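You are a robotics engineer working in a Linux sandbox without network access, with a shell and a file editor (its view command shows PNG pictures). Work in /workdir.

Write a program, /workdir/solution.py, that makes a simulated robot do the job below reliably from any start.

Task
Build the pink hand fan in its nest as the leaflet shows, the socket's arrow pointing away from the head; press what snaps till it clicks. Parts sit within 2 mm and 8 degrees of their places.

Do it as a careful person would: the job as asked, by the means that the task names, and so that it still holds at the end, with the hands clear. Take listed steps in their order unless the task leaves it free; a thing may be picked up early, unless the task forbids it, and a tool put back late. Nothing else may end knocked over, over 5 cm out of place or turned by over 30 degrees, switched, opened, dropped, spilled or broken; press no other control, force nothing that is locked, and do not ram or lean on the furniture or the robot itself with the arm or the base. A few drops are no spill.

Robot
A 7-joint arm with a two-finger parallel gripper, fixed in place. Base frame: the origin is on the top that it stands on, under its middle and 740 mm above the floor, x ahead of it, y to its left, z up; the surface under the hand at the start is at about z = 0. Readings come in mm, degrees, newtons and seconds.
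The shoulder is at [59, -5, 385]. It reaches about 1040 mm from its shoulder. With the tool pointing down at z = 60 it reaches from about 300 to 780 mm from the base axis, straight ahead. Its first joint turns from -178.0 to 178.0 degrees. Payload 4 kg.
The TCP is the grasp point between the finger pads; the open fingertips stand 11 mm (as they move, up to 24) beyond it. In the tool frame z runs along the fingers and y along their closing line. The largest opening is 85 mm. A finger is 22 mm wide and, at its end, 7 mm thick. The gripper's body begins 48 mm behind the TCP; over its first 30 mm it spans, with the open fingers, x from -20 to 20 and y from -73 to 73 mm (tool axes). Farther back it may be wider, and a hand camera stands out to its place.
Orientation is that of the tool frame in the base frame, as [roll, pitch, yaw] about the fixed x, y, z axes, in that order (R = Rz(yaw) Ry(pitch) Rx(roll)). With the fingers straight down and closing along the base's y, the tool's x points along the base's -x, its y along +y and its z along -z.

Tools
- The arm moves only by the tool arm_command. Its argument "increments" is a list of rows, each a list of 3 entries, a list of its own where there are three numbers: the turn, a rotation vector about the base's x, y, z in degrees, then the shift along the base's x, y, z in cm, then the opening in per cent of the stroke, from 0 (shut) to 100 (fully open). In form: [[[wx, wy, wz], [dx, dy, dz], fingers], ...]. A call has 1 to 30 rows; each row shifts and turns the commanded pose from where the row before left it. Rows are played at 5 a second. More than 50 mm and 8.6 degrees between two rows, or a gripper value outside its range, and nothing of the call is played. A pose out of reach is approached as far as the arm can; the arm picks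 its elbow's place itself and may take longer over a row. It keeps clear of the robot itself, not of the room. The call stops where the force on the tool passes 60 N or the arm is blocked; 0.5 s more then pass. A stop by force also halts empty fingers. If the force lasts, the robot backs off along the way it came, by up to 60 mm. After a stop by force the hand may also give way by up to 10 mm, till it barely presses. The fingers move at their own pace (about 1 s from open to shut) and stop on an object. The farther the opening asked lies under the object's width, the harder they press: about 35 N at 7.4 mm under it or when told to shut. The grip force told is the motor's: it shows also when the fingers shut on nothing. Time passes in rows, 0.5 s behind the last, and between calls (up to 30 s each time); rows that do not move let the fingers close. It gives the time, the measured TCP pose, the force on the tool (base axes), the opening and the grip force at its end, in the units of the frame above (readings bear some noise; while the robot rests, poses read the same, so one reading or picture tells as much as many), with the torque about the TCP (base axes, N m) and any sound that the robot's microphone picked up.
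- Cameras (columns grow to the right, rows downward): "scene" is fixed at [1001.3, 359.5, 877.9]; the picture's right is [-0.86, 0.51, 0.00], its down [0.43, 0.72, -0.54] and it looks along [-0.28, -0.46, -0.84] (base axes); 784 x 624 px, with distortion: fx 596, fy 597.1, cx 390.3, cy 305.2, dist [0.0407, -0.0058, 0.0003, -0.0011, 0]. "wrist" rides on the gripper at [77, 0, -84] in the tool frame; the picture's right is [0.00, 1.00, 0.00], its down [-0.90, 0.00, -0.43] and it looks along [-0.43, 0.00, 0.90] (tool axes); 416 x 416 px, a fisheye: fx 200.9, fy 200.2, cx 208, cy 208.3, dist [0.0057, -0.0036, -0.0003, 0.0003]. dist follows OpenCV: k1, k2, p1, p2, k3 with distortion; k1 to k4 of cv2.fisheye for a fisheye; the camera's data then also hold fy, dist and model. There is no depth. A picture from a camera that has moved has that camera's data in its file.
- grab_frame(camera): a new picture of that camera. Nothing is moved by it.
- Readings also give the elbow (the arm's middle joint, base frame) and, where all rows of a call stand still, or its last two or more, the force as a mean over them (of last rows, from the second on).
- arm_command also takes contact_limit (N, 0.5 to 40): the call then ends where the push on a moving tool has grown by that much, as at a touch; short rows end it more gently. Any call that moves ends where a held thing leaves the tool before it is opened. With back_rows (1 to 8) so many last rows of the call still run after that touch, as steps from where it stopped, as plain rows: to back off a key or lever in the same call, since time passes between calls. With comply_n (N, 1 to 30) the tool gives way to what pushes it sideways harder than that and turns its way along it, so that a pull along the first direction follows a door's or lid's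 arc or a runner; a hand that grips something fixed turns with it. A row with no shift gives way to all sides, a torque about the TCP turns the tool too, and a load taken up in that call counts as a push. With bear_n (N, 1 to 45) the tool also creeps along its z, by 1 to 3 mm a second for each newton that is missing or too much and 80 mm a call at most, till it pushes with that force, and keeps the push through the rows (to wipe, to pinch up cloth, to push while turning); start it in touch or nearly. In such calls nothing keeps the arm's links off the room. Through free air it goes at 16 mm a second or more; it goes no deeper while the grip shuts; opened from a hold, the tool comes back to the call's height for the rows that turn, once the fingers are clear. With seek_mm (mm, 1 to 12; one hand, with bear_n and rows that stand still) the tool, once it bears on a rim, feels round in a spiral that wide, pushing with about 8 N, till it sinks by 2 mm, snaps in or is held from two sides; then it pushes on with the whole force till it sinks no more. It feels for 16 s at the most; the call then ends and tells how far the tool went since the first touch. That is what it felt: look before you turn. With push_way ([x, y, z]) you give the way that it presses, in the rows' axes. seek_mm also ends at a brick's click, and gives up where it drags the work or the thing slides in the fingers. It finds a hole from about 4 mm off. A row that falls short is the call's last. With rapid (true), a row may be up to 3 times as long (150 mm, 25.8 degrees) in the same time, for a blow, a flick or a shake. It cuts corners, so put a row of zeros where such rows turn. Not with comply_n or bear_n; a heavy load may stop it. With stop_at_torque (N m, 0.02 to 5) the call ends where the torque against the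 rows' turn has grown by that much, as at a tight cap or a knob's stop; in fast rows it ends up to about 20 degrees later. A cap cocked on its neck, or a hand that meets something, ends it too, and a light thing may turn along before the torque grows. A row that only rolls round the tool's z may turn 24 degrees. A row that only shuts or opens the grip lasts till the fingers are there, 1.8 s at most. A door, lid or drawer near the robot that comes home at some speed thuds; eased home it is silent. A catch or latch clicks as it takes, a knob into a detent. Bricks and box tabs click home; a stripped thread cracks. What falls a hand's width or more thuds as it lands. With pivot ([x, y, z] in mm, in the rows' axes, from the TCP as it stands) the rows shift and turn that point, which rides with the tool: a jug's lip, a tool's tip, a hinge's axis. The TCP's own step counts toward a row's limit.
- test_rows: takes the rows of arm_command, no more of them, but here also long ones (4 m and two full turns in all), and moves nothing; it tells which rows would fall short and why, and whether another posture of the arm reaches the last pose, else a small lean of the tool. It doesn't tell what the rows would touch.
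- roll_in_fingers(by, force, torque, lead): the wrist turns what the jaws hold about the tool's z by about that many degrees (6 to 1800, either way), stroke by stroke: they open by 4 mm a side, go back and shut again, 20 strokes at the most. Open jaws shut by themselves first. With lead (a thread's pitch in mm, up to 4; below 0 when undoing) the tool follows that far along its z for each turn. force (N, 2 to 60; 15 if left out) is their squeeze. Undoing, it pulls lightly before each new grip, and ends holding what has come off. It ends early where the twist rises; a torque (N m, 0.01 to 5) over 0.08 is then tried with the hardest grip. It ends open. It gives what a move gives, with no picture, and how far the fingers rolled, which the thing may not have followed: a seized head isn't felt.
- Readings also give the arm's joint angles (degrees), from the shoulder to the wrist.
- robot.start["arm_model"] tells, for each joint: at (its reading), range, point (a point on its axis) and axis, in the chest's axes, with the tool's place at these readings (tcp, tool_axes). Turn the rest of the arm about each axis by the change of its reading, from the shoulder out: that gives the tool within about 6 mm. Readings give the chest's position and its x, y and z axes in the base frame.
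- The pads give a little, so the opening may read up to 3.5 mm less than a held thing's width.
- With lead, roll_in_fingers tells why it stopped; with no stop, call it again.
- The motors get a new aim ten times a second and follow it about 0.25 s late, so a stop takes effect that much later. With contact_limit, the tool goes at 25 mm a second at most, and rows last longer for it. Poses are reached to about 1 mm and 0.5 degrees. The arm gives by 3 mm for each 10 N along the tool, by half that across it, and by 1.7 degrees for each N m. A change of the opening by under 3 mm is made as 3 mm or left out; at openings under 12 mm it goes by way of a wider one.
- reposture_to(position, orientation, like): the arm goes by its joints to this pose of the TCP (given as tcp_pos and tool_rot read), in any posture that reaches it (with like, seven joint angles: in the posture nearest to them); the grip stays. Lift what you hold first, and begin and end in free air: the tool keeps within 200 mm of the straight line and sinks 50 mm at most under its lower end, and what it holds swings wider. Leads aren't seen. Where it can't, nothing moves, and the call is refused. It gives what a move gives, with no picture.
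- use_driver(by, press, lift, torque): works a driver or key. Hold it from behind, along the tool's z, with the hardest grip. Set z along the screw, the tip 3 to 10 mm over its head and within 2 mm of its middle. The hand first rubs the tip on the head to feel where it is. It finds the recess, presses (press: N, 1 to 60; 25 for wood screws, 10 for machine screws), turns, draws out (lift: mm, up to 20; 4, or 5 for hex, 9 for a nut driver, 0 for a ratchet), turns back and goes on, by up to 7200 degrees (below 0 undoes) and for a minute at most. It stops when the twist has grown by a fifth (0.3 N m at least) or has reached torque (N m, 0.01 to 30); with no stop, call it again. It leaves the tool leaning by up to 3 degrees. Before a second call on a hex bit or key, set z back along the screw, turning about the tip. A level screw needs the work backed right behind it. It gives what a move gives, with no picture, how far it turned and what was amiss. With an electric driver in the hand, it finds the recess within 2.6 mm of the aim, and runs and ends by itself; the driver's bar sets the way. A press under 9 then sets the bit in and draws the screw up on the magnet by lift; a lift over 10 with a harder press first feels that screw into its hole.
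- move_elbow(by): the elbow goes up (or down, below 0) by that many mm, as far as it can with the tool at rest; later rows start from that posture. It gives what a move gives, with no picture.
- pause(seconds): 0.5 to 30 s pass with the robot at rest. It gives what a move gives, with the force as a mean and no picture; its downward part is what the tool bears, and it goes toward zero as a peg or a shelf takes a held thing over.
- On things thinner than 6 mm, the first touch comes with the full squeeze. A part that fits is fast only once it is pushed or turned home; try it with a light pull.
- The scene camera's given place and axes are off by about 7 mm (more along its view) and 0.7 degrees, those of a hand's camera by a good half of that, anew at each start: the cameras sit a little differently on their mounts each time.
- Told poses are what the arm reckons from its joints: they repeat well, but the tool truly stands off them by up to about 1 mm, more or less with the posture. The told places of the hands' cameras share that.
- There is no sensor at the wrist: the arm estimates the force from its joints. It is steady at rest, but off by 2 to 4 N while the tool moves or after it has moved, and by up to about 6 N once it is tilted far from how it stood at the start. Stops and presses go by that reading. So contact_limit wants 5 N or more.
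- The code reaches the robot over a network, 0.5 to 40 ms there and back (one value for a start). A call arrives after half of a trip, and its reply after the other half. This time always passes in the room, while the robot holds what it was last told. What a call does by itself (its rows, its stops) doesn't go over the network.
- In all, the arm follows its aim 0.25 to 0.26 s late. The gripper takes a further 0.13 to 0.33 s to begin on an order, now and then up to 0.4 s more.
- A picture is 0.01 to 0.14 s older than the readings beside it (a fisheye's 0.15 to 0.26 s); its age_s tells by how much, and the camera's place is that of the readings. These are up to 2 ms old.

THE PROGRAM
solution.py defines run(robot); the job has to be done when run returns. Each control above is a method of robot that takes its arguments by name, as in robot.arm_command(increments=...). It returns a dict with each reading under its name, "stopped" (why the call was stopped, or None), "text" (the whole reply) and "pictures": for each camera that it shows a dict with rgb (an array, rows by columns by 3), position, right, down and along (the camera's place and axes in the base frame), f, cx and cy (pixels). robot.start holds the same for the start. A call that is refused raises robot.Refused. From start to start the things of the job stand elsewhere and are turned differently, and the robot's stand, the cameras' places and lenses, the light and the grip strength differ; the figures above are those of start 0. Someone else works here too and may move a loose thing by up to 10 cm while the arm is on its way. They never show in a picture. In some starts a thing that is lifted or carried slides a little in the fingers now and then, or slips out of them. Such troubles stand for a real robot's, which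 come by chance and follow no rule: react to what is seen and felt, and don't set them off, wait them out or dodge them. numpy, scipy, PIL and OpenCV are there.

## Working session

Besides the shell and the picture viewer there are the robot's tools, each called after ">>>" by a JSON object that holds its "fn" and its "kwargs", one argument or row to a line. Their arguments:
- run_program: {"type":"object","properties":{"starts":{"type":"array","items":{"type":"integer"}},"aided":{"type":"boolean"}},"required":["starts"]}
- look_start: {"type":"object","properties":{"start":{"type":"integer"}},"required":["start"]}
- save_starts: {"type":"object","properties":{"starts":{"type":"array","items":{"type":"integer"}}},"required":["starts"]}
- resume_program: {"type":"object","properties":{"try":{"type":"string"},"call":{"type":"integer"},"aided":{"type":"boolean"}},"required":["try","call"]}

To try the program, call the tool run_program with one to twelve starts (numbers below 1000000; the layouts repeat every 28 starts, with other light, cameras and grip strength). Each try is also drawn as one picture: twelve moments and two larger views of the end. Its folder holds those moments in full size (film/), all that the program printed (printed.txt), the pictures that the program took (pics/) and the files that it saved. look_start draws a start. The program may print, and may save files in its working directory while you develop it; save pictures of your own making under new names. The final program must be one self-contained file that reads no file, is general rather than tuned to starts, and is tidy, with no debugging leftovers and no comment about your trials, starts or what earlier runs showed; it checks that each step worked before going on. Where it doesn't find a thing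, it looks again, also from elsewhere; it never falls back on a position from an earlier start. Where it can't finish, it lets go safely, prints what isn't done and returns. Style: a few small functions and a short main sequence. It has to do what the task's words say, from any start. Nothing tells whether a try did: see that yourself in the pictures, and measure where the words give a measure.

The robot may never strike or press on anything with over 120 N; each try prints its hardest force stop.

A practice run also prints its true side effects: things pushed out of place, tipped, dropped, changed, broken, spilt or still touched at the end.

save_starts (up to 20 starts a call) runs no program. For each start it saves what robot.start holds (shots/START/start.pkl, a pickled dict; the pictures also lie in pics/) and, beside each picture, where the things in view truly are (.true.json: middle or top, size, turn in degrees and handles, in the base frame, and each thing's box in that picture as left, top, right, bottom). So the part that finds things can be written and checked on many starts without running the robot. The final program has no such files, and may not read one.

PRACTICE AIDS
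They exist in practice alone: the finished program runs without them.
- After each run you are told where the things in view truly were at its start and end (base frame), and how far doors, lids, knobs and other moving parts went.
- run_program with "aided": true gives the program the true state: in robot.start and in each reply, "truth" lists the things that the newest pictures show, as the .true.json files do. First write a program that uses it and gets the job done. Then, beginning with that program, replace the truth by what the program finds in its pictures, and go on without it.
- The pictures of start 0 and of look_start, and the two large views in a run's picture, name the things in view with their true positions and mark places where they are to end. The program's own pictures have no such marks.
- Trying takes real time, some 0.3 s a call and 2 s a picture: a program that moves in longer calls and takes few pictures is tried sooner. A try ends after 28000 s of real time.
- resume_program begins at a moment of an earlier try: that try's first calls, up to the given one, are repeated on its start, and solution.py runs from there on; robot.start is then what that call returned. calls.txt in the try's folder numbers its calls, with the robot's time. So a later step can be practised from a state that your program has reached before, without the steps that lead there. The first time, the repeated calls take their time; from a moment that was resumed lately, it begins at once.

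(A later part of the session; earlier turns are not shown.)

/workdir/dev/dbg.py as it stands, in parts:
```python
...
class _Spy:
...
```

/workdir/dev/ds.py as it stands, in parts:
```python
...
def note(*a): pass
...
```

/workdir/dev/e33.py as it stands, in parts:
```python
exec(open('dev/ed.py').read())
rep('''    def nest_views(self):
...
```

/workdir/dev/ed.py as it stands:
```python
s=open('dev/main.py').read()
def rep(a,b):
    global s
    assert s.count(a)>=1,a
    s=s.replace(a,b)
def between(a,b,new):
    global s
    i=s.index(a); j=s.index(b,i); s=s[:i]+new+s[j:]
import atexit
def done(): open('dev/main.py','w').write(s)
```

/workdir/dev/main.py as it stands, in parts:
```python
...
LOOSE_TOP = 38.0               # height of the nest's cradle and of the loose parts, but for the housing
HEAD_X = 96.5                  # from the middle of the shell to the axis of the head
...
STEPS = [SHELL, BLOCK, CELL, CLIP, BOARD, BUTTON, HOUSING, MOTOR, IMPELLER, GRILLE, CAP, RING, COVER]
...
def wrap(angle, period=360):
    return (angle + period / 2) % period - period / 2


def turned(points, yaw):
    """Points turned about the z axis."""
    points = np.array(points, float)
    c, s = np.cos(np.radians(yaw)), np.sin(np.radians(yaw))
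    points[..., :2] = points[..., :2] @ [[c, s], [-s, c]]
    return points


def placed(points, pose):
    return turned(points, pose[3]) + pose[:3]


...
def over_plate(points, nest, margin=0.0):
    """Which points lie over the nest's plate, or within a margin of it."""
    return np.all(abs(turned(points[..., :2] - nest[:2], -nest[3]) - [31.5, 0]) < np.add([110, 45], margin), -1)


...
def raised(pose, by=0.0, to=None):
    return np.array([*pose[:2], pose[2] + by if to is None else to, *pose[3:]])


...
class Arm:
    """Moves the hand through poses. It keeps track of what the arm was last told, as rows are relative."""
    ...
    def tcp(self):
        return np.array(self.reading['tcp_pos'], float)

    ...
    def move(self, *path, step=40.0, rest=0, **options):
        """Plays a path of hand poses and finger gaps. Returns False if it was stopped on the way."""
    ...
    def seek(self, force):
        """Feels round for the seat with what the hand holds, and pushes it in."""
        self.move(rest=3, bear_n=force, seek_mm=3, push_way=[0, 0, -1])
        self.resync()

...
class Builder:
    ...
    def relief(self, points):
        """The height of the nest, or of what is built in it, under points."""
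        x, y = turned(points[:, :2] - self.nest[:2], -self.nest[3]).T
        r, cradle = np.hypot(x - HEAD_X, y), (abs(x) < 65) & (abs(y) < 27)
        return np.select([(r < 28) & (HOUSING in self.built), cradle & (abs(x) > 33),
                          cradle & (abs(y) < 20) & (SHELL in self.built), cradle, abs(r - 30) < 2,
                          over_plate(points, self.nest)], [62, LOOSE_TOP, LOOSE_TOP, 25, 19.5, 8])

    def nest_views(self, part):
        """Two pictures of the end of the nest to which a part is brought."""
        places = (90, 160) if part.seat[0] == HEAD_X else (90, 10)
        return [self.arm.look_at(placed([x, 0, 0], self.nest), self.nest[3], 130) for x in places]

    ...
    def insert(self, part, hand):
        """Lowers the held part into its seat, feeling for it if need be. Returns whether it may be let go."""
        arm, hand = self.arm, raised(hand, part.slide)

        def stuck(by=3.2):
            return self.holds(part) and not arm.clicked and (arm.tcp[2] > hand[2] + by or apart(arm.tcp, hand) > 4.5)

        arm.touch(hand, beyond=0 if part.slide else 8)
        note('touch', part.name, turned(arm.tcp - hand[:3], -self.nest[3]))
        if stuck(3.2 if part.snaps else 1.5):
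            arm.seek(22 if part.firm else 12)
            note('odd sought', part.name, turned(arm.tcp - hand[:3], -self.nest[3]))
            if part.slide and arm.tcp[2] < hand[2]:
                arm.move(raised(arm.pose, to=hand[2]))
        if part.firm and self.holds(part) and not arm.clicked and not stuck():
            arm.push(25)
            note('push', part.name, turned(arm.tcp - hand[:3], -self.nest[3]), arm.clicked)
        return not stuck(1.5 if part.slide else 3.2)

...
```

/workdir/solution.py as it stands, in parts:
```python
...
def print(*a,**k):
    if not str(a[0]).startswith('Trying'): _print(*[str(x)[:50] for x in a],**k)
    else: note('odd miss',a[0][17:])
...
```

```bash
cd /workdir; cat > dev/x15.py <<'EOF'

def run(robot):
    r=_ROBOT[0]=_Spy(robot); arm=Arm(r); arm.gap=0
    nest=np.array(_NEST)
    def show(tag):
        t=arm.reading.get('truth') or []; t=t['things'] if isinstance(t,dict) else t; T={x['name']:x for x in t}
        f=lambda n:(np.round(turned(np.array(T[n]['centre'])-nest[:3],-nest[3]),0).tolist(),T[n]['tilt'],round(wrap(T[n]['yaw']-nest[3]))) if n in T else None
        print(tag,np.round(turned(arm.tcp-nest[:3],-nest[3]),1),np.round(turned(arm.reading['ft_force'],-nest[3])),f('handle cover'),f('charging socket block'),arm.clicked,(arm.reading['stopped'] or '')[:50])
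    show('start')
    hand=np.array([*placed([*_AIM,0],nest)[:2],0,nest[3],0]); hand[3]=arm.pose[3]+wrap(hand[3]-arm.pose[3])
    for k in range(3):
        if _BACK: arm.move(raised(hand,to=arm.tcp[2]+_BACK),step=2,rest=1); show('back')
        arm.seek(22); show('seek')
        if arm.clicked: break
EOF
(cat dev/main.py dev/dbg.py dev/x15.py; echo "_NEST=[665.0,-63.47,0,89.9]; _AIM=[-0.3,-0.2]; _BACK=0") > solution.py; grep -h calibrated runs/050_start78/log.txt runs/051_start87/log.txt
```

```text
  13 calibrated [615.5 -112.8 0.00 90.42] [0.11 0.60 -0.41 -0.87 -2.45 0.63] 0.99
  13 calibrated [714.4 -113.2 0.00 89.86] [-0.00 -0.18 0.03 2.96 -0.30 -14.44] 0.99
```

>>> {"fn": "resume_program", "kwargs": {
  "try": "060_start133",
  "call": 441,
  "aided": true
}}

```text
start 133: the program ran to its end; ended at 913 s after 3 calls; force stops 0; side effects: hf upper is still touched; picture: runs/061_start133/film.png
truly, at the start (base frame, mm): ribbed handle shell middle [683.0, -271.0, 11.0], turned 91.0 degrees; charging socket block middle [685.0, -381.0, 14.0], turned 91.0 degrees; fan battery cell middle [560.0, -12.0, 9.0], turned 72.0 degrees; switch board middle [614.0, -228.0, 10.0], turned 91.0 degrees; head housing middle [676.0, 192.0, 31.0], turned 99.0 degrees; small motor middle [676.0, 288.0, 19.0], turned 99.0 degrees; front grille middle [550.0, 160.0, 8.0], turned 99.0 degrees; cell clip middle [616.0, -298.0, 11.0], turned 91.0 degrees; button cap middle [617.0, -368.0, 10.0], turned 91.0 degrees; loose impeller middle [614.0, 265.0, 12.0], turned 99.0 degrees; display cap middle [613.0, 172.0, 8.0], turned 99.0 degrees; front ring middle [533.0, 249.0, 9.0], turned 99.0 degrees; handle cover middle [551.0, -299.0, 13.0], turned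 91.0 degrees; hand fan leaflet middle [368.0, -164.0, 133.0], turned 85.0 degrees; handle parts tray middle [619.0, -297.0, 7.0], turned 91.0 degrees
truly, at the end (base frame, mm): ribbed handle shell middle [665.0, -63.0, 32.0], turned 90.0 degrees; head housing middle [665.0, 24.0, 35.0], turned 90.0 degrees; front grille middle [665.0, 33.0, 62.0], turned -153.0 degrees; button cap middle [664.0, -29.0, 47.0], turned 80.0 degrees; loose impeller middle [665.0, 33.0, 49.0], turned 89.0 degrees; display cap middle [665.0, 33.0, 65.0], turned 99.0 degrees; front ring middle [665.0, 33.0, 63.0], turned -64.0 degrees; handle cover middle [665.0, -63.0, 42.0], turned 90.0 degrees; handle parts tray middle [619.0, -297.0, 7.0], turned 91.0 degrees; head parts tray middle [607.0, 215.0, 7.0], turned 99.0 degrees; hand fan leaflet middle [368.0, -164.0, 133.0], turned 85.0 degrees
start [ 0.7  0.3 67.8] [-2. -5. 10.] ([1.0, -1.0, 47.0], 4, -2) ([-52.0, -0.0, 37.0], 5, -1) False 
seek [ 0.3 -3.6 67.7] [0. 0. 3.] ([0.0, -3.0, 47.0], 3, -4) ([-53.0, -0.0, 37.0], 6, -1) False stopped in row 3: it sank and bears again, or is h
seek [-1.3 -0.8 66.8] [ 2. -0. 10.] ([-1.0, -1.0, 46.0], 4, 0) ([-54.0, -1.0, 36.0], 0, -1) False 
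seek [ 0.9  0.5 62.9] [-1.  0.  3.] ([0.0, 0.0, 42.0], 0, 0) ([-53.0, -0.0, 36.0], 0, 0) True stopped in row 3: it sank and bears again, or is h
```

```bash
cd /workdir; (cat dev/main.py dev/dbg.py dev/x15.py; echo "_NEST=[665.0,-63.47,0,89.9]; _AIM=[-0.3,-0.2]; _BACK=1") > solution.py
```

```text
(no output)
```

>>> {"fn": "resume_program", "kwargs": {
  "try": "060_start133",
  "call": 441,
  "aided": true
}}

```text
start 133: the program ran to its end; ended at 918 s after 6 calls; force stops 0; side effects: hf upper is still touched; picture: runs/062_start133/film.png
truly, at the start (base frame, mm): ribbed handle shell middle [683.0, -271.0, 11.0], turned 91.0 degrees; charging socket block middle [685.0, -381.0, 14.0], turned 91.0 degrees; fan battery cell middle [560.0, -12.0, 9.0], turned 72.0 degrees; switch board middle [614.0, -228.0, 10.0], turned 91.0 degrees; head housing middle [676.0, 192.0, 31.0], turned 99.0 degrees; small motor middle [676.0, 288.0, 19.0], turned 99.0 degrees; front grille middle [550.0, 160.0, 8.0], turned 99.0 degrees; cell clip middle [616.0, -298.0, 11.0], turned 91.0 degrees; button cap middle [617.0, -368.0, 10.0], turned 91.0 degrees; loose impeller middle [614.0, 265.0, 12.0], turned 99.0 degrees; display cap middle [613.0, 172.0, 8.0], turned 99.0 degrees; front ring middle [533.0, 249.0, 9.0], turned 99.0 degrees; handle cover middle [551.0, -299.0, 13.0], turned 91.0 degrees; hand fan leaflet middle [368.0, -164.0, 133.0], turned 85.0 degrees; handle parts tray middle [619.0, -297.0, 7.0], turned 91.0 degrees
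truly, at the end (base frame, mm): ribbed handle shell middle [665.0, -63.0, 32.0], turned 90.0 degrees; head housing middle [665.0, 23.0, 35.0], turned 89.0 degrees; front grille middle [665.0, 33.0, 62.0], turned -154.0 degrees; button cap middle [664.0, -29.0, 48.0], turned 80.0 degrees; loose impeller middle [665.0, 33.0, 49.0], turned 88.0 degrees; display cap middle [665.0, 33.0, 65.0], turned 98.0 degrees; front ring middle [665.0, 33.0, 63.0], turned -65.0 degrees; handle cover middle [664.0, -63.0, 42.0], turned 90.0 degrees; handle parts tray middle [619.0, -297.0, 7.0], turned 91.0 degrees; head parts tray middle [607.0, 215.0, 7.0], turned 99.0 degrees; hand fan leaflet middle [368.0, -164.0, 133.0], turned 85.0 degrees
start [ 0.7  0.3 67.8] [-2. -5. 10.] ([1.0, -1.0, 47.0], 4, -2) None False 
back [ 1.1  1.  65.3] [-1. -7.  5.] ([1.0, 1.0, 44.0], 1, 0) None False 
seek [ 0.1 -1.1 64.5] [-3.  4. 10.] ([0.0, -1.0, 44.0], 2, -1) None False 
back [ 0.2 -0.3 64.5] [-1.  2.  9.] ([1.0, -1.0, 44.0], 2, 0) None False 
seek [ 0.5  0.1 63.9] [-4.  7. 10.] ([1.0, 0.0, 43.0], 0, 1) None False 
back [ 0.9 -0.9 64.1] [-3.  4.  7.] ([1.0, -1.0, 43.0], 0, 0) None False 
seek [-0.2  1.1 62.8] [-0. -0.  3.] ([0.0, 1.0, 42.0], 1, 0) None True stopped in row 3: it sank and bears again, or is h
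```

```bash
cd /workdir; (cat dev/main.py dev/dbg.py dev/x15.py; echo "_NEST=[615.5,-112.8,0,90.42]; _AIM=[-0.6,0.0]; _BACK=1") > solution.py
```

```text
(no output)
```

>>> {"fn": "resume_program", "kwargs": {
  "try": "050_start78",
  "call": 196,
  "aided": true
}}

```text
start 78: the program ran to its end; ended at 390 s after 2 calls; force stops 0; side effects: hf upper is still touched; picture: runs/063_start78/film.png
truly, at the start (base frame, mm): ribbed handle shell middle [628.0, -324.0, 11.0], turned 85.0 degrees; charging socket block middle [618.0, -433.0, 14.0], turned 85.0 degrees; fan battery cell middle [517.0, -23.0, 9.0], turned 79.0 degrees; switch board middle [564.0, -273.0, 10.0], turned 85.0 degrees; head housing middle [663.0, 156.0, 31.0], turned 63.0 degrees; small motor middle [719.0, 234.0, 19.0], turned 63.0 degrees; front grille middle [541.0, 204.0, 8.0], turned 63.0 degrees; cell clip middle [558.0, -342.0, 11.0], turned 85.0 degrees; button cap middle [551.0, -412.0, 10.0], turned 85.0 degrees; loose impeller middle [655.0, 252.0, 12.0], turned 63.0 degrees; display cap middle [600.0, 176.0, 8.0], turned 63.0 degrees; front ring middle [579.0, 286.0, 9.0], turned 63.0 degrees; handle cover middle [493.0, -336.0, 13.0], turned 85.0 degrees; boxed wrist strap middle [286.0, 297.0, 14.0], turned 89.0 degrees; boxed wrist strap middle [284.0, 246.0, 14.0], turned 90.0 degrees; boxed wrist strap middle [286.0, 349.0, 14.0], turned 88.0 degrees
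truly, at the end (base frame, mm): ribbed handle shell middle [615.0, -112.0, 32.0], turned 90.0 degrees; head housing middle [615.0, -26.0, 35.0], turned 90.0 degrees; front grille middle [616.0, -16.0, 62.0], turned 90.0 degrees; button cap middle [615.0, -78.0, 47.0], turned 90.0 degrees; loose impeller middle [615.0, -16.0, 49.0], turned 90.0 degrees; display cap middle [616.0, -16.0, 65.0], turned 91.0 degrees; front ring middle [615.0, -16.0, 63.0], turned 90.0 degrees; handle cover middle [615.0, -112.0, 42.0], turned 90.0 degrees; handle parts tray middle [561.0, -343.0, 7.0], turned 85.0 degrees; hand fan leaflet middle [288.0, -92.0, 133.0], turned 93.0 degrees; head parts tray middle [619.0, 215.0, 7.0], turned 63.0 degrees
start [-1.2  1.6 66.8] [ 7. -1.  8.] ([-1.0, 2.0, 46.0], 4, 1) ([-54.0, 1.0, 36.0], 0, 1) False 
back [-1.1  1.3 66.8] [4. 1. 7.] ([-1.0, 2.0, 46.0], 3, 0) ([-54.0, 1.0, 36.0], 0, 1) False 
seek [ 2.8 -0.2 62.3] [2. 2. 3.] ([1.0, 0.0, 42.0], 0, 0) ([-53.0, 1.0, 37.0], 0, 0) True stopped in row 3: it sank and bears again, or is h
```

```bash
cd /workdir; (cat dev/main.py dev/dbg.py dev/x15.py; echo "_NEST=[714.4,-113.2,0,89.86]; _AIM=[0,-0.7]; _BACK=1") > solution.py
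```

```text
(no output)
```

>>> {"fn": "resume_program", "kwargs": {
  "try": "051_start87",
  "call": 218,
  "aided": true
}}

```text
start 87: the program ran to its end; ended at 479 s after 6 calls; force stops 0; side effects: hf upper is still touched; picture: runs/064_start87/film.png
truly, at the start (base frame, mm): ribbed handle shell middle [733.0, -323.0, 11.0], turned 86.0 degrees; charging socket block middle [726.0, -433.0, 14.0], turned 86.0 degrees; fan battery cell middle [569.0, -42.0, 9.0], turned 110.0 degrees; switch board middle [669.0, -273.0, 10.0], turned 86.0 degrees; head housing middle [713.0, 172.0, 31.0], turned 116.0 degrees; small motor middle [685.0, 263.0, 19.0], turned 116.0 degrees; front grille middle [602.0, 103.0, 8.0], turned 116.0 degrees; cell clip middle [664.0, -343.0, 11.0], turned 86.0 degrees; button cap middle [659.0, -413.0, 10.0], turned 86.0 degrees; loose impeller middle [632.0, 223.0, 12.0], turned 116.0 degrees; display cap middle [659.0, 134.0, 8.0], turned 116.0 degrees; front ring middle [560.0, 183.0, 9.0], turned 116.0 degrees; handle cover middle [599.0, -339.0, 13.0], turned 86.0 degrees; boxed wrist strap middle [384.0, 246.0, 14.0], turned 90.0 degrees; boxed wrist strap middle [313.0, 246.0, 14.0], turned 90.0 degrees; boxed wrist strap middle [386.0, 297.0, 14.0], turned 89.0 degrees
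truly, at the end (base frame, mm): ribbed handle shell middle [716.0, -113.0, 32.0], turned 90.0 degrees; head housing middle [715.0, -27.0, 35.0], turned 91.0 degrees; front grille middle [716.0, -17.0, 62.0], turned 90.0 degrees; button cap middle [716.0, -79.0, 48.0], turned 90.0 degrees; loose impeller middle [715.0, -17.0, 49.0], turned 91.0 degrees; display cap middle [716.0, -17.0, 65.0], turned 90.0 degrees; front ring middle [715.0, -17.0, 63.0], turned 91.0 degrees; handle cover middle [716.0, -113.0, 43.0], turned 90.0 degrees; handle parts tray middle [667.0, -343.0, 7.0], turned 86.0 degrees; head parts tray middle [641.0, 172.0, 7.0], turned 116.0 degrees; hand fan leaflet middle [421.0, -213.0, 133.0], turned 89.0 degrees
start [-0.4 -2.9 66.1] [ 5. -2.  5.] ([0.0, -4.0, 46.0], 4, -3) ([-54.0, -1.0, 36.0], 3, -2) False 
back [-0.7 -0.5 66.2] [ 5. -2.  4.] ([-1.0, -2.0, 46.0], 3, -1) ([-54.0, -1.0, 36.0], 0, -2) False 
seek [ 2.3 -0.7 62.7] [-1.  7. 12.] ([0.0, -2.0, 43.0], 1, -1) ([-53.0, -1.0, 36.0], 1, 0) False 
back [ 0.5 -0.6 62.5] [0. 6. 9.] ([0.0, -2.0, 43.0], 1, -1) ([-53.0, -1.0, 36.0], 0, 0) False 
seek [ 0.6  0.7 62.6] [-1. -1.  9.] ([0.0, -1.0, 44.0], 2, -1) ([-53.0, 0.0, 36.0], 1, -1) False 
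back [ 0.6  0.3 62.5] [-0. -1.  7.] ([0.0, -1.0, 43.0], 1, 0) ([-53.0, 0.0, 36.0], 0, -1) False 
seek [ 0.1 -0.9 61.3] [-0. -1.  2.] ([0.0, -2.0, 43.0], 1, 0) ([-53.0, -1.0, 37.0], 1, 0) True stopped in row 3: it sank and bears again, or is h
```

```bash
cd /workdir; cat > dev/e34.py <<'EOF'
exec(open('dev/ed.py').read())
rep('''        if stuck(3.2 if part.snaps else 1.5):
            arm.seek(22 if part.firm else 12)
            note('odd sought', part.name, turned(arm.tcp - hand[:3], -self.nest[3]))
            if part.slide and arm.tcp[2] < hand[2]:
                arm.move(raised(arm.pose, to=hand[2]))
''','''        for again in range(3 if part.long else 1):   # a long part may sink at one end only
            if not stuck(3.2 if part.snaps or again else 1.5):
                break
            if again:
                arm.move(raised(hand, to=arm.tcp[2] + 1), step=2, rest=1)
            arm.seek(22 if part.firm else 12)
            note('odd sought', part.name, turned(arm.tcp - hand[:3], -self.nest[3]))
            if part.slide and arm.tcp[2] < hand[2]:
                arm.move(raised(arm.pose, to=hand[2]))
''')
between('''        x, y = turned(points[:, :2] - self.nest[:2], -self.nest[3]).T''','''    def nest_views''','''        x, y = turned(points[:, :2] - self.nest[:2], -self.nest[3]).T
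        cradle, collar = (abs(x) < 65) & (abs(y) < 27), abs(np.hypot(x - HEAD_X, y) - 30) < 2
        heights = [LOOSE_TOP * cradle * (abs(x) > 33), 25 * cradle, 19.5 * collar, 8 * over_plate(points, self.nest)]
        for part in self.built:
            (body, top, _), (middle, foot) = part.patches[0], part.seat
            covered = [cv2.pointPolygonTest(np.float32(body), point, False) > 0 for point in zip(x - middle, y)]
            heights.append((foot + top) * np.array(covered))
        return np.max(heights, 0)

''')
done()
EOF
python3 dev/e34.py; python3 - <<'EOF'
exec(open('dev/ds.py').read())
b=Builder.__new__(Builder); b.nest=np.array([0,0,0,0.]); b.built=STEPS[:10]
import time; t=time.time()
print(b.relief(np.array([[x,0,0.] for x in range(-80,150,10)])),time.time()-t)
EOF
cat dev/fin.py; python3 dev/fin.py 054
```

```text
[ 0.   8.  38.  45.5 38.  38.  47.5 47.5 38.  38.  38.  51.  51.  38.  38.  62.  62.  62.  62.  62.  62.   8.   8. ] 0.0010089874267578125
exec(open('dev/ds.py').read())
import collections
Z=dict(zip(STEPS,[31.6,36.6,35.6,40,39.8,47.2,35,40.5,48.6,62,65,63.3,42]))
T=collections.defaultdict(list)
for run in sorted(glob.glob(f'runs/{sys.argv[1]}*')):
    if not os.path.exists(run+'/log.pkl'): continue
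    L=load(run+'/log.pkl'); t=things([l for l in L if l[0]=='arm_command'][-1][3])
    if 'is built' not in open(run+'/printed.txt').read(): continue
    sh=t[NAMES[SHELL]]; ny=round(sh['yaw']/45)*45
    o=np.array(sh['centre'][:2]+[0],float)
    out=[]
    for p in STEPS:
        x=t.get(NAMES[p])
        if not x: continue
        d=turned(np.array(x['centre'])-o,-ny)-[p.seat[0]-10*(p is HOUSING),0,Z[p]]
        T[p.name].append([*d,wrap(x['yaw']-ny,180),x['tilt']])
for k,v in T.items():
    v=np.array(v); print(k.ljust(14),'mean',np.round(v.mean(0),1),'min',np.round(v.min(0),1),'max',np.round(v.max(0),1))
print('cell tilt',sorted(np.array(T['battery cell'])[:,4]))Traceback (most recent call last):
  File "/workdir/dev/fin.py", line 9, in <module>
    sh=t[NAMES[SHELL]]; ny=round(sh['yaw']/45)*45
       ~^^^^^^^^^^^^^^
KeyError: 'ribbed handle shell'
```

```bash
cd /workdir; cat dev/main.py dev/dbg.py > solution.py; python3 -c "import solution"
```

```text
(no output)
```

>>> {"fn": "run_program", "kwargs": {
  "starts": [158,159,160,161,162,163,164,165,166,167,168,169]
}}

```text
start 158: the program ran to its end; ended at 544 s after 301 calls; force stops 0; side effects: none; picture: runs/065_start158/film.png
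truly, at the start (base frame, mm): ribbed handle shell middle [699.0, -370.0, 11.0], turned 92.0 degrees; charging socket block middle [703.0, -480.0, 14.0], turned 92.0 degrees; fan battery cell middle [568.0, -101.0, 9.0], turned 102.0 degrees; switch board middle [630.0, -327.0, 10.0], turned 92.0 degrees; head housing middle [703.0, 95.0, 31.0], turned 60.0 degrees; small motor middle [763.0, 170.0, 19.0], turned 60.0 degrees; front grille middle [584.0, 149.0, 8.0], turned 60.0 degrees; cell clip middle [632.0, -397.0, 11.0], turned 92.0 degrees; button cap middle [634.0, -467.0, 10.0], turned 92.0 degrees; loose impeller middle [700.0, 191.0, 12.0], turned 60.0 degrees; display cap middle [642.0, 118.0, 8.0], turned 60.0 degrees; front ring middle [626.0, 228.0, 9.0], turned 60.0 degrees; handle cover middle [567.0, -399.0, 13.0], turned 92.0 degrees; hand fan leaflet middle [363.0, -93.0, 133.0], turned 95.0 degrees; head parts tray middle [663.0, 156.0, 7.0], turned 60.0 degrees; boxed wrist strap middle [334.0, 196.0, 14.0], turned 90.0 degrees
truly, at the end (base frame, mm): ribbed handle shell middle [666.0, -163.0, 32.0], turned 90.0 degrees; head housing middle [665.0, -76.0, 35.0], turned 90.0 degrees; front grille middle [666.0, -67.0, 62.0], turned 90.0 degrees; button cap middle [666.0, -128.0, 47.0], turned 86.0 degrees; loose impeller middle [665.0, -66.0, 49.0], turned 91.0 degrees; display cap middle [666.0, -67.0, 65.0], turned 92.0 degrees; front ring middle [665.0, -66.0, 63.0], turned 91.0 degrees; handle cover middle [666.0, -163.0, 42.0], turned 90.0 degrees; handle parts tray middle [635.0, -397.0, 7.0], turned 92.0 degrees; hand fan leaflet middle [363.0, -93.0, 133.0], turned 95.0 degrees; head parts tray middle [663.0, 156.0, 7.0], turned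 60.0 degrees
Trying again, as the button cap could not be gripped.
The fan is built.

start 159: the program ran to its end; ended at 568 s after 301 calls; force stops 0; side effects: none; picture: runs/065_start159/film.png
truly, at the start (base frame, mm): ribbed handle shell middle [702.0, -218.0, 11.0], turned 89.0 degrees; charging socket block middle [699.0, -328.0, 14.0], turned 89.0 degrees; fan battery cell middle [547.0, 69.0, 9.0], turned 100.0 degrees; switch board middle [635.0, -171.0, 10.0], turned 89.0 degrees; head housing middle [720.0, 276.0, 31.0], turned 118.0 degrees; small motor middle [689.0, 366.0, 19.0], turned 118.0 degrees; front grille middle [612.0, 203.0, 8.0], turned 118.0 degrees; cell clip middle [633.0, -241.0, 11.0], turned 89.0 degrees; button cap middle [631.0, -311.0, 10.0], turned 89.0 degrees; loose impeller middle [638.0, 324.0, 12.0], turned 118.0 degrees; display cap middle [668.0, 236.0, 8.0], turned 118.0 degrees; front ring middle [567.0, 282.0, 9.0], turned 118.0 degrees; handle cover middle [568.0, -240.0, 13.0], turned 89.0 degrees; hand fan leaflet middle [367.0, -92.0, 133.0], turned 95.0 degrees; handle parts tray middle [636.0, -241.0, 7.0], turned 89.0 degrees
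truly, at the end (base frame, mm): ribbed handle shell middle [665.0, -13.0, 32.0], turned 90.0 degrees; head housing middle [665.0, 73.0, 35.0], turned 89.0 degrees; front grille middle [665.0, 83.0, 62.0], turned 76.0 degrees; button cap middle [665.0, 22.0, 47.0], turned 90.0 degrees; loose impeller middle [665.0, 83.0, 49.0], turned 75.0 degrees; display cap middle [665.0, 83.0, 65.0], turned 74.0 degrees; front ring middle [665.0, 83.0, 63.0], turned 75.0 degrees; handle cover middle [665.0, -13.0, 42.0], turned 90.0 degrees; handle parts tray middle [636.0, -241.0, 7.0], turned 89.0 degrees; hand fan leaflet middle [367.0, -92.0, 133.0], turned 95.0 degrees; head parts tray middle [648.0, 274.0, 7.0], turned 118.0 degrees
Trying again, as the head housing stuck above its seat.
Trying again, as the head housing stuck above its seat.
The fan is built.

start 160: the program ran to its end; ended at 517 s after 280 calls; force stops 0; side effects: none; picture: runs/065_start160/film.png
truly, at the start (base frame, mm): ribbed handle shell middle [701.0, -218.0, 11.0], turned 87.0 degrees; charging socket block middle [696.0, -327.0, 14.0], turned 87.0 degrees; fan battery cell middle [541.0, 41.0, 9.0], turned 94.0 degrees; switch board middle [636.0, -169.0, 10.0], turned 87.0 degrees; head housing middle [757.0, 236.0, 31.0], turned 63.0 degrees; small motor middle [813.0, 314.0, 19.0], turned 63.0 degrees; front grille middle [635.0, 284.0, 8.0], turned 63.0 degrees; cell clip middle [632.0, -239.0, 11.0], turned 87.0 degrees; button cap middle [629.0, -309.0, 10.0], turned 87.0 degrees; loose impeller middle [749.0, 332.0, 12.0], turned 63.0 degrees; display cap middle [694.0, 257.0, 8.0], turned 63.0 degrees; front ring middle [673.0, 366.0, 9.0], turned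 63.0 degrees; handle cover middle [567.0, -236.0, 13.0], turned 87.0 degrees; hand fan leaflet middle [337.0, -45.0, 133.0], turned 91.0 degrees; handle parts tray middle [635.0, -239.0, 7.0], turned 87.0 degrees
truly, at the end (base frame, mm): ribbed handle shell middle [665.0, -13.0, 32.0], turned 90.0 degrees; head housing middle [665.0, 73.0, 35.0], turned 89.0 degrees; front grille middle [665.0, 82.0, 62.0], turned 90.0 degrees; button cap middle [665.0, 21.0, 47.0], turned 91.0 degrees; loose impeller middle [665.0, 83.0, 49.0], turned 90.0 degrees; display cap middle [665.0, 82.0, 65.0], turned 90.0 degrees; front ring middle [665.0, 82.0, 63.0], turned 90.0 degrees; handle cover middle [665.0, -13.0, 42.0], turned 91.0 degrees; handle parts tray middle [635.0, -239.0, 7.0], turned 87.0 degrees; hand fan leaflet middle [337.0, -45.0, 133.0], turned 91.0 degrees; head parts tray middle [713.0, 295.0, 7.0], turned 63.0 degrees
The fan is built.

start 161: the program ran to its end; ended at 516 s after 285 calls; force stops 0; side effects: none; picture: runs/065_start161/film.png
truly, at the start (base frame, mm): ribbed handle shell middle [683.0, -271.0, 11.0], turned 91.0 degrees; charging socket block middle [685.0, -381.0, 14.0], turned 91.0 degrees; fan battery cell middle [560.0, -12.0, 9.0], turned 72.0 degrees; switch board middle [614.0, -228.0, 10.0], turned 91.0 degrees; head housing middle [676.0, 192.0, 31.0], turned 99.0 degrees; small motor middle [676.0, 288.0, 19.0], turned 99.0 degrees; front grille middle [550.0, 160.0, 8.0], turned 99.0 degrees; cell clip middle [616.0, -298.0, 11.0], turned 91.0 degrees; button cap middle [617.0, -368.0, 10.0], turned 91.0 degrees; loose impeller middle [614.0, 265.0, 12.0], turned 99.0 degrees; display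 cap middle [613.0, 172.0, 8.0], turned 99.0 degrees; front ring middle [533.0, 249.0, 9.0], turned 99.0 degrees; handle cover middle [551.0, -299.0, 13.0], turned 91.0 degrees; hand fan leaflet middle [368.0, -164.0, 133.0], turned 85.0 degrees; handle parts tray middle [619.0, -297.0, 7.0], turned 91.0 degrees
truly, at the end (base frame, mm): ribbed handle shell middle [665.0, -63.0, 32.0], turned 90.0 degrees; head housing middle [665.0, 23.0, 35.0], turned 91.0 degrees; front grille middle [666.0, 32.0, 62.0], turned 91.0 degrees; button cap middle [666.0, -29.0, 47.0], turned 97.0 degrees; loose impeller middle [665.0, 33.0, 49.0], turned 91.0 degrees; display cap middle [666.0, 32.0, 65.0], turned 91.0 degrees; front ring middle [665.0, 33.0, 63.0], turned 94.0 degrees; handle cover middle [665.0, -63.0, 42.0], turned 89.0 degrees; handle parts tray middle [619.0, -297.0, 7.0], turned 91.0 degrees; hand fan leaflet middle [368.0, -164.0, 133.0], turned 85.0 degrees; head parts tray middle [607.0, 215.0, 7.0], turned 99.0 degrees
Trying again, as the switch board could not be gripped.
The fan is built.

start 162: the program ran to its end; ended at 530 s after 295 calls; force stops 0; side effects: none; picture: runs/065_start162/film.png
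truly, at the start (base frame, mm): ribbed handle shell middle [628.0, -324.0, 11.0], turned 85.0 degrees; charging socket block middle [618.0, -433.0, 14.0], turned 85.0 degrees; fan battery cell middle [517.0, -23.0, 9.0], turned 79.0 degrees; switch board middle [564.0, -273.0, 10.0], turned 85.0 degrees; head housing middle [663.0, 156.0, 31.0], turned 63.0 degrees; small motor middle [719.0, 234.0, 19.0], turned 63.0 degrees; front grille middle [541.0, 204.0, 8.0], turned 63.0 degrees; cell clip middle [558.0, -342.0, 11.0], turned 85.0 degrees; button cap middle [551.0, -412.0, 10.0], turned 85.0 degrees; loose impeller middle [655.0, 252.0, 12.0], turned 63.0 degrees; display cap middle [600.0, 176.0, 8.0], turned 63.0 degrees; front ring middle [579.0, 286.0, 9.0], turned 63.0 degrees; handle cover middle [493.0, -336.0, 13.0], turned 85.0 degrees; handle parts tray middle [561.0, -343.0, 7.0], turned 85.0 degrees; hand fan leaflet middle [288.0, -92.0, 133.0], turned 93.0 degrees
truly, at the end (base frame, mm): ribbed handle shell middle [616.0, -113.0, 32.0], turned 90.0 degrees; head housing middle [615.0, -26.0, 35.0], turned 90.0 degrees; front grille middle [615.0, -17.0, 62.0], turned 91.0 degrees; button cap middle [616.0, -79.0, 47.0], turned 90.0 degrees; loose impeller middle [615.0, -16.0, 49.0], turned 90.0 degrees; display cap middle [615.0, -17.0, 65.0], turned 91.0 degrees; front ring middle [615.0, -16.0, 63.0], turned 171.0 degrees; handle cover middle [616.0, -113.0, 42.0], turned 90.0 degrees; handle parts tray middle [561.0, -343.0, 7.0], turned 85.0 degrees; hand fan leaflet middle [288.0, -92.0, 133.0], turned 93.0 degrees; head parts tray middle [621.0, 214.0, 7.0], turned 63.0 degrees
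Trying again, as the front ring was lost on its way.
Trying again, as the front ring could not be gripped.
The fan is built.

start 163: the program ran to its end; ended at 517 s after 280 calls; force stops 0; side effects: none; picture: runs/065_start163/film.png
truly, at the start (base frame, mm): ribbed handle shell middle [685.0, -216.0, 11.0], turned 87.0 degrees; charging socket block middle [679.0, -326.0, 14.0], turned 87.0 degrees; fan battery cell middle [522.0, 30.0, 9.0], turned 93.0 degrees; switch board middle [619.0, -168.0, 10.0], turned 87.0 degrees; head housing middle [761.0, 255.0, 31.0], turned 83.0 degrees; small motor middle [788.0, 347.0, 19.0], turned 83.0 degrees; front grille middle [630.0, 260.0, 8.0], turned 83.0 degrees; cell clip middle [616.0, -238.0, 11.0], turned 87.0 degrees; button cap middle [612.0, -308.0, 10.0], turned 87.0 degrees; loose impeller middle [722.0, 343.0, 12.0], turned 83.0 degrees; display cap middle [695.0, 253.0, 8.0], turned 83.0 degrees; front ring middle [639.0, 349.0, 9.0], turned 83.0 degrees; handle cover middle [551.0, -234.0, 13.0], turned 87.0 degrees; boxed wrist strap middle [334.0, 346.0, 14.0], turned 90.0 degrees; boxed wrist strap middle [336.0, 397.0, 14.0], turned 89.0 degrees; boxed wrist strap middle [336.0, 449.0, 14.0], turned 88.0 degrees
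truly, at the end (base frame, mm): ribbed handle shell middle [666.0, -12.0, 32.0], turned 90.0 degrees; head housing middle [665.0, 74.0, 35.0], turned 90.0 degrees; front grille middle [665.0, 82.0, 62.0], turned 90.0 degrees; button cap middle [666.0, 22.0, 47.0], turned 90.0 degrees; loose impeller middle [665.0, 83.0, 49.0], turned 89.0 degrees; display cap middle [665.0, 82.0, 65.0], turned 90.0 degrees; front ring middle [665.0, 83.0, 63.0], turned 90.0 degrees; handle cover middle [666.0, -12.0, 42.0], turned 90.0 degrees; handle parts tray middle [619.0, -238.0, 7.0], turned 87.0 degrees; hand fan leaflet middle [373.0, 83.0, 133.0], turned 87.0 degrees; head parts tray middle [701.0, 296.0, 7.0], turned 83.0 degrees
The fan is built.

start 164: the program ran to its end; ended at 491 s after 278 calls; force stops 0; side effects: none; picture: runs/065_start164/film.png
truly, at the start (base frame, mm): ribbed handle shell middle [679.0, -270.0, 11.0], turned 89.0 degrees; charging socket block middle [678.0, -380.0, 14.0], turned 89.0 degrees; fan battery cell middle [467.0, -100.0, 9.0], turned 89.0 degrees; switch board middle [611.0, -224.0, 10.0], turned 89.0 degrees; head housing middle [712.0, 226.0, 31.0], turned 90.0 degrees; small motor middle [728.0, 321.0, 19.0], turned 90.0 degrees; front grille middle [582.0, 215.0, 8.0], turned 90.0 degrees; cell clip middle [611.0, -294.0, 11.0], turned 89.0 degrees; button cap middle [610.0, -364.0, 10.0], turned 89.0 degrees; loose impeller middle [662.0, 308.0, 12.0], turned 90.0 degrees; display cap middle [647.0, 216.0, 8.0], turned 90.0 degrees; front ring middle [580.0, 305.0, 9.0], turned 90.0 degrees; handle cover middle [546.0, -293.0, 13.0], turned 89.0 degrees; handle parts tray middle [614.0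, -294.0, 7.0], turned 89.0 degrees; hand fan leaflet middle [303.0, -99.0, 133.0], turned 98.0 degrees
truly, at the end (base frame, mm): ribbed handle shell middle [615.0, -63.0, 32.0], turned 90.0 degrees; head housing middle [615.0, 24.0, 35.0], turned 90.0 degrees; front grille middle [616.0, 33.0, 62.0], turned 90.0 degrees; button cap middle [616.0, -29.0, 47.0], turned 90.0 degrees; loose impeller middle [615.0, 33.0, 49.0], turned 89.0 degrees; display cap middle [616.0, 33.0, 65.0], turned 90.0 degrees; front ring middle [615.0, 33.0, 63.0], turned 89.0 degrees; handle cover middle [615.0, -63.0, 42.0], turned 90.0 degrees; handle parts tray middle [614.0, -294.0, 7.0], turned 89.0 degrees; hand fan leaflet middle [303.0, -99.0, 133.0], turned 98.0 degrees; head parts tray middle [647.0, 259.0, 7.0], turned 90.0 degrees
The fan is built.

start 165: the program ran to its end; ended at 453 s after 265 calls; force stops 0; side effects: none; picture: runs/065_start165/film.png
truly, at the start (base frame, mm): ribbed handle shell middle [676.0, -368.0, 11.0], turned 87.0 degrees; charging socket block middle [671.0, -478.0, 14.0], turned 87.0 degrees; fan battery cell middle [512.0, -193.0, 12.0], turned 90.0 degrees; switch board middle [611.0, -319.0, 10.0], turned 87.0 degrees; head housing middle [628.0, 111.0, 31.0], turned 85.0 degrees; small motor middle [650.0, 203.0, 19.0], turned 85.0 degrees; front grille middle [497.0, 109.0, 8.0], turned 85.0 degrees; cell clip middle [607.0, -389.0, 11.0], turned 87.0 degrees; button cap middle [604.0, -459.0, 10.0], turned 87.0 degrees; loose impeller middle [584.0, 196.0, 12.0], turned 85.0 degrees; display cap middle [562.0, 106.0, 8.0], turned 85.0 degrees; front ring middle [502.0, 199.0, 9.0], turned 85.0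 degrees; handle cover middle [542.0, -386.0, 13.0], turned 87.0 degrees; head parts tray middle [566.0, 148.0, 7.0], turned 85.0 degrees; boxed wrist strap middle [284.0, 196.0, 14.0], turned 90.0 degrees; boxed wrist strap middle [286.0, 247.0, 14.0], turned 89.0 degrees
truly, at the end (base frame, mm): ribbed handle shell middle [615.0, -163.0, 32.0], turned 90.0 degrees; head housing middle [615.0, -76.0, 35.0], turned 89.0 degrees; front grille middle [616.0, -68.0, 62.0], turned 90.0 degrees; button cap middle [615.0, -129.0, 47.0], turned 89.0 degrees; loose impeller middle [615.0, -67.0, 49.0], turned 89.0 degrees; display cap middle [616.0, -68.0, 65.0], turned 90.0 degrees; front ring middle [615.0, -67.0, 63.0], turned 90.0 degrees; handle cover middle [615.0, -163.0, 42.0], turned 90.0 degrees; handle parts tray middle [610.0, -389.0, 7.0], turned 87.0 degrees; hand fan leaflet middle [308.0, -206.0, 133.0], turned 83.0 degrees; head parts tray middle [566.0, 148.0, 7.0], turned 85.0 degrees
The fan is built.

start 166: the program ran to its end; ended at 571 s after 315 calls; force stops 0; side effects: none; picture: runs/065_start166/film.png
truly, at the start (base frame, mm): ribbed handle shell middle [680.0, -323.0, 11.0], turned 90.0 degrees; charging socket block middle [680.0, -433.0, 14.0], turned 90.0 degrees; fan battery cell middle [516.0, -154.0, 9.0], turned 99.0 degrees; switch board middle [612.0, -278.0, 10.0], turned 90.0 degrees; head housing middle [758.0, 152.0, 31.0], turned 100.0 degrees; small motor middle [756.0, 248.0, 19.0], turned 100.0 degrees; front grille middle [632.0, 116.0, 8.0], turned 100.0 degrees; cell clip middle [612.0, -348.0, 11.0], turned 90.0 degrees; button cap middle [612.0, -418.0, 10.0], turned 90.0 degrees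; loose impeller middle [694.0, 223.0, 12.0], turned 100.0 degrees; display cap middle [696.0, 130.0, 8.0], turned 100.0 degrees; front ring middle [613.0, 204.0, 9.0], turned 100.0 degrees; handle cover middle [547.0, -348.0, 13.0], turned 90.0 degrees; hand fan leaflet middle [358.0, -151.0, 133.0], turned 83.0 degrees; handle parts tray middle [615.0, -348.0, 7.0], turned 90.0 degrees; head parts tray middle [688.0, 172.0, 7.0], turned 100.0 degrees
truly, at the end (base frame, mm): ribbed handle shell middle [665.0, -113.0, 32.0], turned 90.0 degrees; head housing middle [665.0, -26.0, 35.0], turned 90.0 degrees; front grille middle [666.0, -16.0, 62.0], turned 101.0 degrees; button cap middle [666.0, -78.0, 47.0], turned 91.0 degrees; loose impeller middle [665.0, -16.0, 49.0], turned 101.0 degrees; display cap middle [666.0, -16.0, 65.0], turned 101.0 degrees; front ring middle [665.0, -17.0, 63.0], turned 101.0 degrees; handle cover middle [665.0, -113.0, 42.0], turned 90.0 degrees; handle parts tray middle [615.0, -348.0, 7.0], turned 90.0 degrees; hand fan leaflet middle [358.0, -151.0, 133.0], turned 83.0 degrees; head parts tray middle [688.0, 172.0, 7.0], turned 100.0 degrees
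Trying again, as the head housing was not in its place.
Trying again, as the motor could not be gripped.
The fan is built.

start 167: the program ran to its end; ended at 1402 s after 607 calls; force stops 0; side effects: none; picture: runs/065_start167/film.png
truly, at the start (base frame, mm): ribbed handle shell middle [615.0, -319.0, 11.0], turned 88.0 degrees; charging socket block middle [612.0, -429.0, 14.0], turned 88.0 degrees; fan battery cell middle [512.0, -143.0, 12.0], turned 90.0 degrees; switch board middle [549.0, -272.0, 10.0], turned 88.0 degrees; head housing middle [711.0, 205.0, 31.0], turned 113.0 degrees; small motor middle [688.0, 298.0, 19.0], turned 113.0 degrees; front grille middle [596.0, 143.0, 8.0], turned 113.0 degrees; cell clip middle [546.0, -342.0, 11.0], turned 88.0 degrees; button cap middle [544.0, -412.0, 10.0], turned 88.0 degrees; loose impeller middle [633.0, 261.0, 12.0], turned 113.0 degrees; display cap middle [655.0, 170.0, 8.0], turned 113.0 degrees; front ring middle [558.0, 225.0, 9.0], turned 113.0 degrees; handle cover middle [482.0, -340.0, 13.0], turned 88.0 degrees; handle parts tray middle [549.0, -342.0, 7.0], turned 88.0 degrees; hand fan leaflet middle [315.0, -32.0, 133.0], turned 90.0 degrees
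truly, at the end (base frame, mm): ribbed handle shell middle [615.0, -113.0, 32.0], turned 90.0 degrees; charging socket block middle [615.0, -167.0, 37.0], turned 91.0 degrees; fan battery cell middle [614.0, -127.0, 36.0], turned 90.0 degrees; switch board middle [615.0, -79.0, 40.0], turned 90.0 degrees; head housing middle [625.0, -17.0, 41.0], turned 176.0 degrees; front grille middle [603.0, 42.0, 11.0], turned -109.0 degrees; cell clip middle [615.0, -126.0, 40.0], turned 90.0 degrees; button cap middle [615.0, -79.0, 47.0], turned 90.0 degrees; loose impeller middle [616.0, -2.0, 43.0], turned 178.0 degrees; front ring middle [494.0, -68.0, 5.0], turned 118.0 degrees; handle cover middle [482.0, -340.0, 13.0], turned 88.0 degrees; hand fan leaflet middle [315.0, -32.0, 133.0], turned 90.0 degrees; handle parts tray middle [549.0, -342.0, 7.0], turned 88.0 degrees; head parts tray middle [638.0, 210.0, 7.0], turned 113.0 degrees; boxed wrist strap middle [284.0, 246.0, 14.0], turned 90.0 degrees
Trying again, as the battery cell was lost on its way.
Trying again, as the front ring was lost on its way.
Trying again, as the front ring stuck above its seat.
Trying again, as the front ring stuck above its seat.
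Trying again, as the front ring stuck above its seat.
Trying again, as the front ring could not be gripped.
Trying again, as the front ring stuck above its seat.
Trying again, as the front ring stuck above its seat.
Trying again, as the front ring could not be gripped.
Trying again, as the front ring stuck above its seat.
Trying again, as the front ring stuck above its seat.
Trying again, as the front ring stuck above its seat.
Trying again, as the front ring stuck above its seat.
Not done, as the front ring would not go home. Still to fit: front ring, handle cover

start 168: the program ran to its end; ended at 486 s after 277 calls; force stops 0; side effects: none; picture: runs/065_start168/film.png
truly, at the start (base frame, mm): ribbed handle shell middle [688.0, -318.0, 11.0], turned 93.0 degrees; charging socket block middle [693.0, -428.0, 14.0], turned 93.0 degrees; fan battery cell middle [514.0, -111.0, 9.0], turned 78.0 degrees; switch board middle [618.0, -276.0, 10.0], turned 93.0 degrees; head housing middle [778.0, 171.0, 31.0], turned 94.0 degrees; small motor middle [787.0, 266.0, 19.0], turned 94.0 degrees; front grille middle [649.0, 149.0, 8.0], turned 94.0 degrees; cell clip middle [621.0, -346.0, 11.0], turned 93.0 degrees; button cap middle [624.0, -416.0, 10.0], turned 93.0 degrees; loose impeller middle [723.0, 249.0, 12.0], turned 94.0 degrees; display cap middle [714.0, 156.0, 8.0], turned 94.0 degrees; front ring middle [640.0, 239.0, 9.0], turned 94.0 degrees; handle cover middle [556.0, -349.0, 13.0], turned 93.0 degrees; hand fan leaflet middle [341.0, -136.0, 133.0], turned 90.0 degrees; head parts tray middle [711.0, 199.0, 7.0], turned 94.0 degrees; boxed wrist strap middle [334.0, 246.0, 14.0], turned 90.0 degrees
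truly, at the end (base frame, mm): ribbed handle shell middle [665.0, -113.0, 32.0], turned 90.0 degrees; head housing middle [665.0, -26.0, 35.0], turned 89.0 degrees; front grille middle [666.0, -17.0, 62.0], turned 89.0 degrees; button cap middle [664.0, -79.0, 47.0], turned 91.0 degrees; loose impeller middle [665.0, -16.0, 49.0], turned 88.0 degrees; display cap middle [666.0, -18.0, 66.0], turned 89.0 degrees; front ring middle [665.0, -17.0, 63.0], turned 89.0 degrees; handle cover middle [665.0, -113.0, 42.0], turned 90.0 degrees; handle parts tray middle [624.0, -346.0, 7.0], turned 93.0 degrees; hand fan leaflet middle [341.0, -136.0, 133.0], turned 90.0 degrees; head parts tray middle [711.0, 199.0, 7.0], turned 94.0 degrees
The fan is built.

start 169: the program ran to its end; ended at 429 s after 254 calls; force stops 0; side effects: none; picture: runs/065_start169/film.png
truly, at the start (base frame, mm): ribbed handle shell middle [638.0, -277.0, 11.0], turned 88.0 degrees; charging socket block middle [635.0, -387.0, 14.0], turned 88.0 degrees; fan battery cell middle [457.0, -39.0, 9.0], turned 95.0 degrees; switch board middle [572.0, -230.0, 10.0], turned 88.0 degrees; head housing middle [665.0, 206.0, 31.0], turned 66.0 degrees; small motor middle [717.0, 287.0, 19.0], turned 66.0 degrees; front grille middle [541.0, 247.0, 8.0], turned 66.0 degrees; cell clip middle [570.0, -300.0, 11.0], turned 88.0 degrees; button cap middle [567.0, -370.0, 10.0], turned 88.0 degrees; loose impeller middle [652.0, 301.0, 12.0], turned 66.0 degrees; display cap middle [602.0, 223.0, 8.0], turned 66.0 degrees; front ring middle [575.0, 331.0, 9.0], turned 66.0 degrees; handle cover middle [505.0, -298.0, 13.0], turned 88.0 degrees; boxed wrist strap middle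 [284.0, 296.0, 14.0], turned 90.0 degrees; hand fan leaflet middle [302.0, -122.0, 133.0], turned 84.0 degrees; boxed wrist strap middle [286.0, 347.0, 14.0], turned 89.0 degrees
truly, at the end (base frame, mm): ribbed handle shell middle [615.0, -63.0, 32.0], turned 90.0 degrees; head housing middle [615.0, 24.0, 35.0], turned 90.0 degrees; front grille middle [615.0, 33.0, 62.0], turned 90.0 degrees; button cap middle [616.0, -29.0, 47.0], turned 91.0 degrees; loose impeller middle [615.0, 34.0, 49.0], turned 90.0 degrees; display cap middle [615.0, 33.0, 65.0], turned 91.0 degrees; front ring middle [615.0, 34.0, 63.0], turned 89.0 degrees; handle cover middle [615.0, -63.0, 42.0], turned 90.0 degrees; handle parts tray middle [573.0, -300.0, 7.0], turned 88.0 degrees; hand fan leaflet middle [302.0, -122.0, 133.0], turned 84.0 degrees; head parts tray middle [619.0, 262.0, 7.0], turned 66.0 degrees
The fan is built.
```

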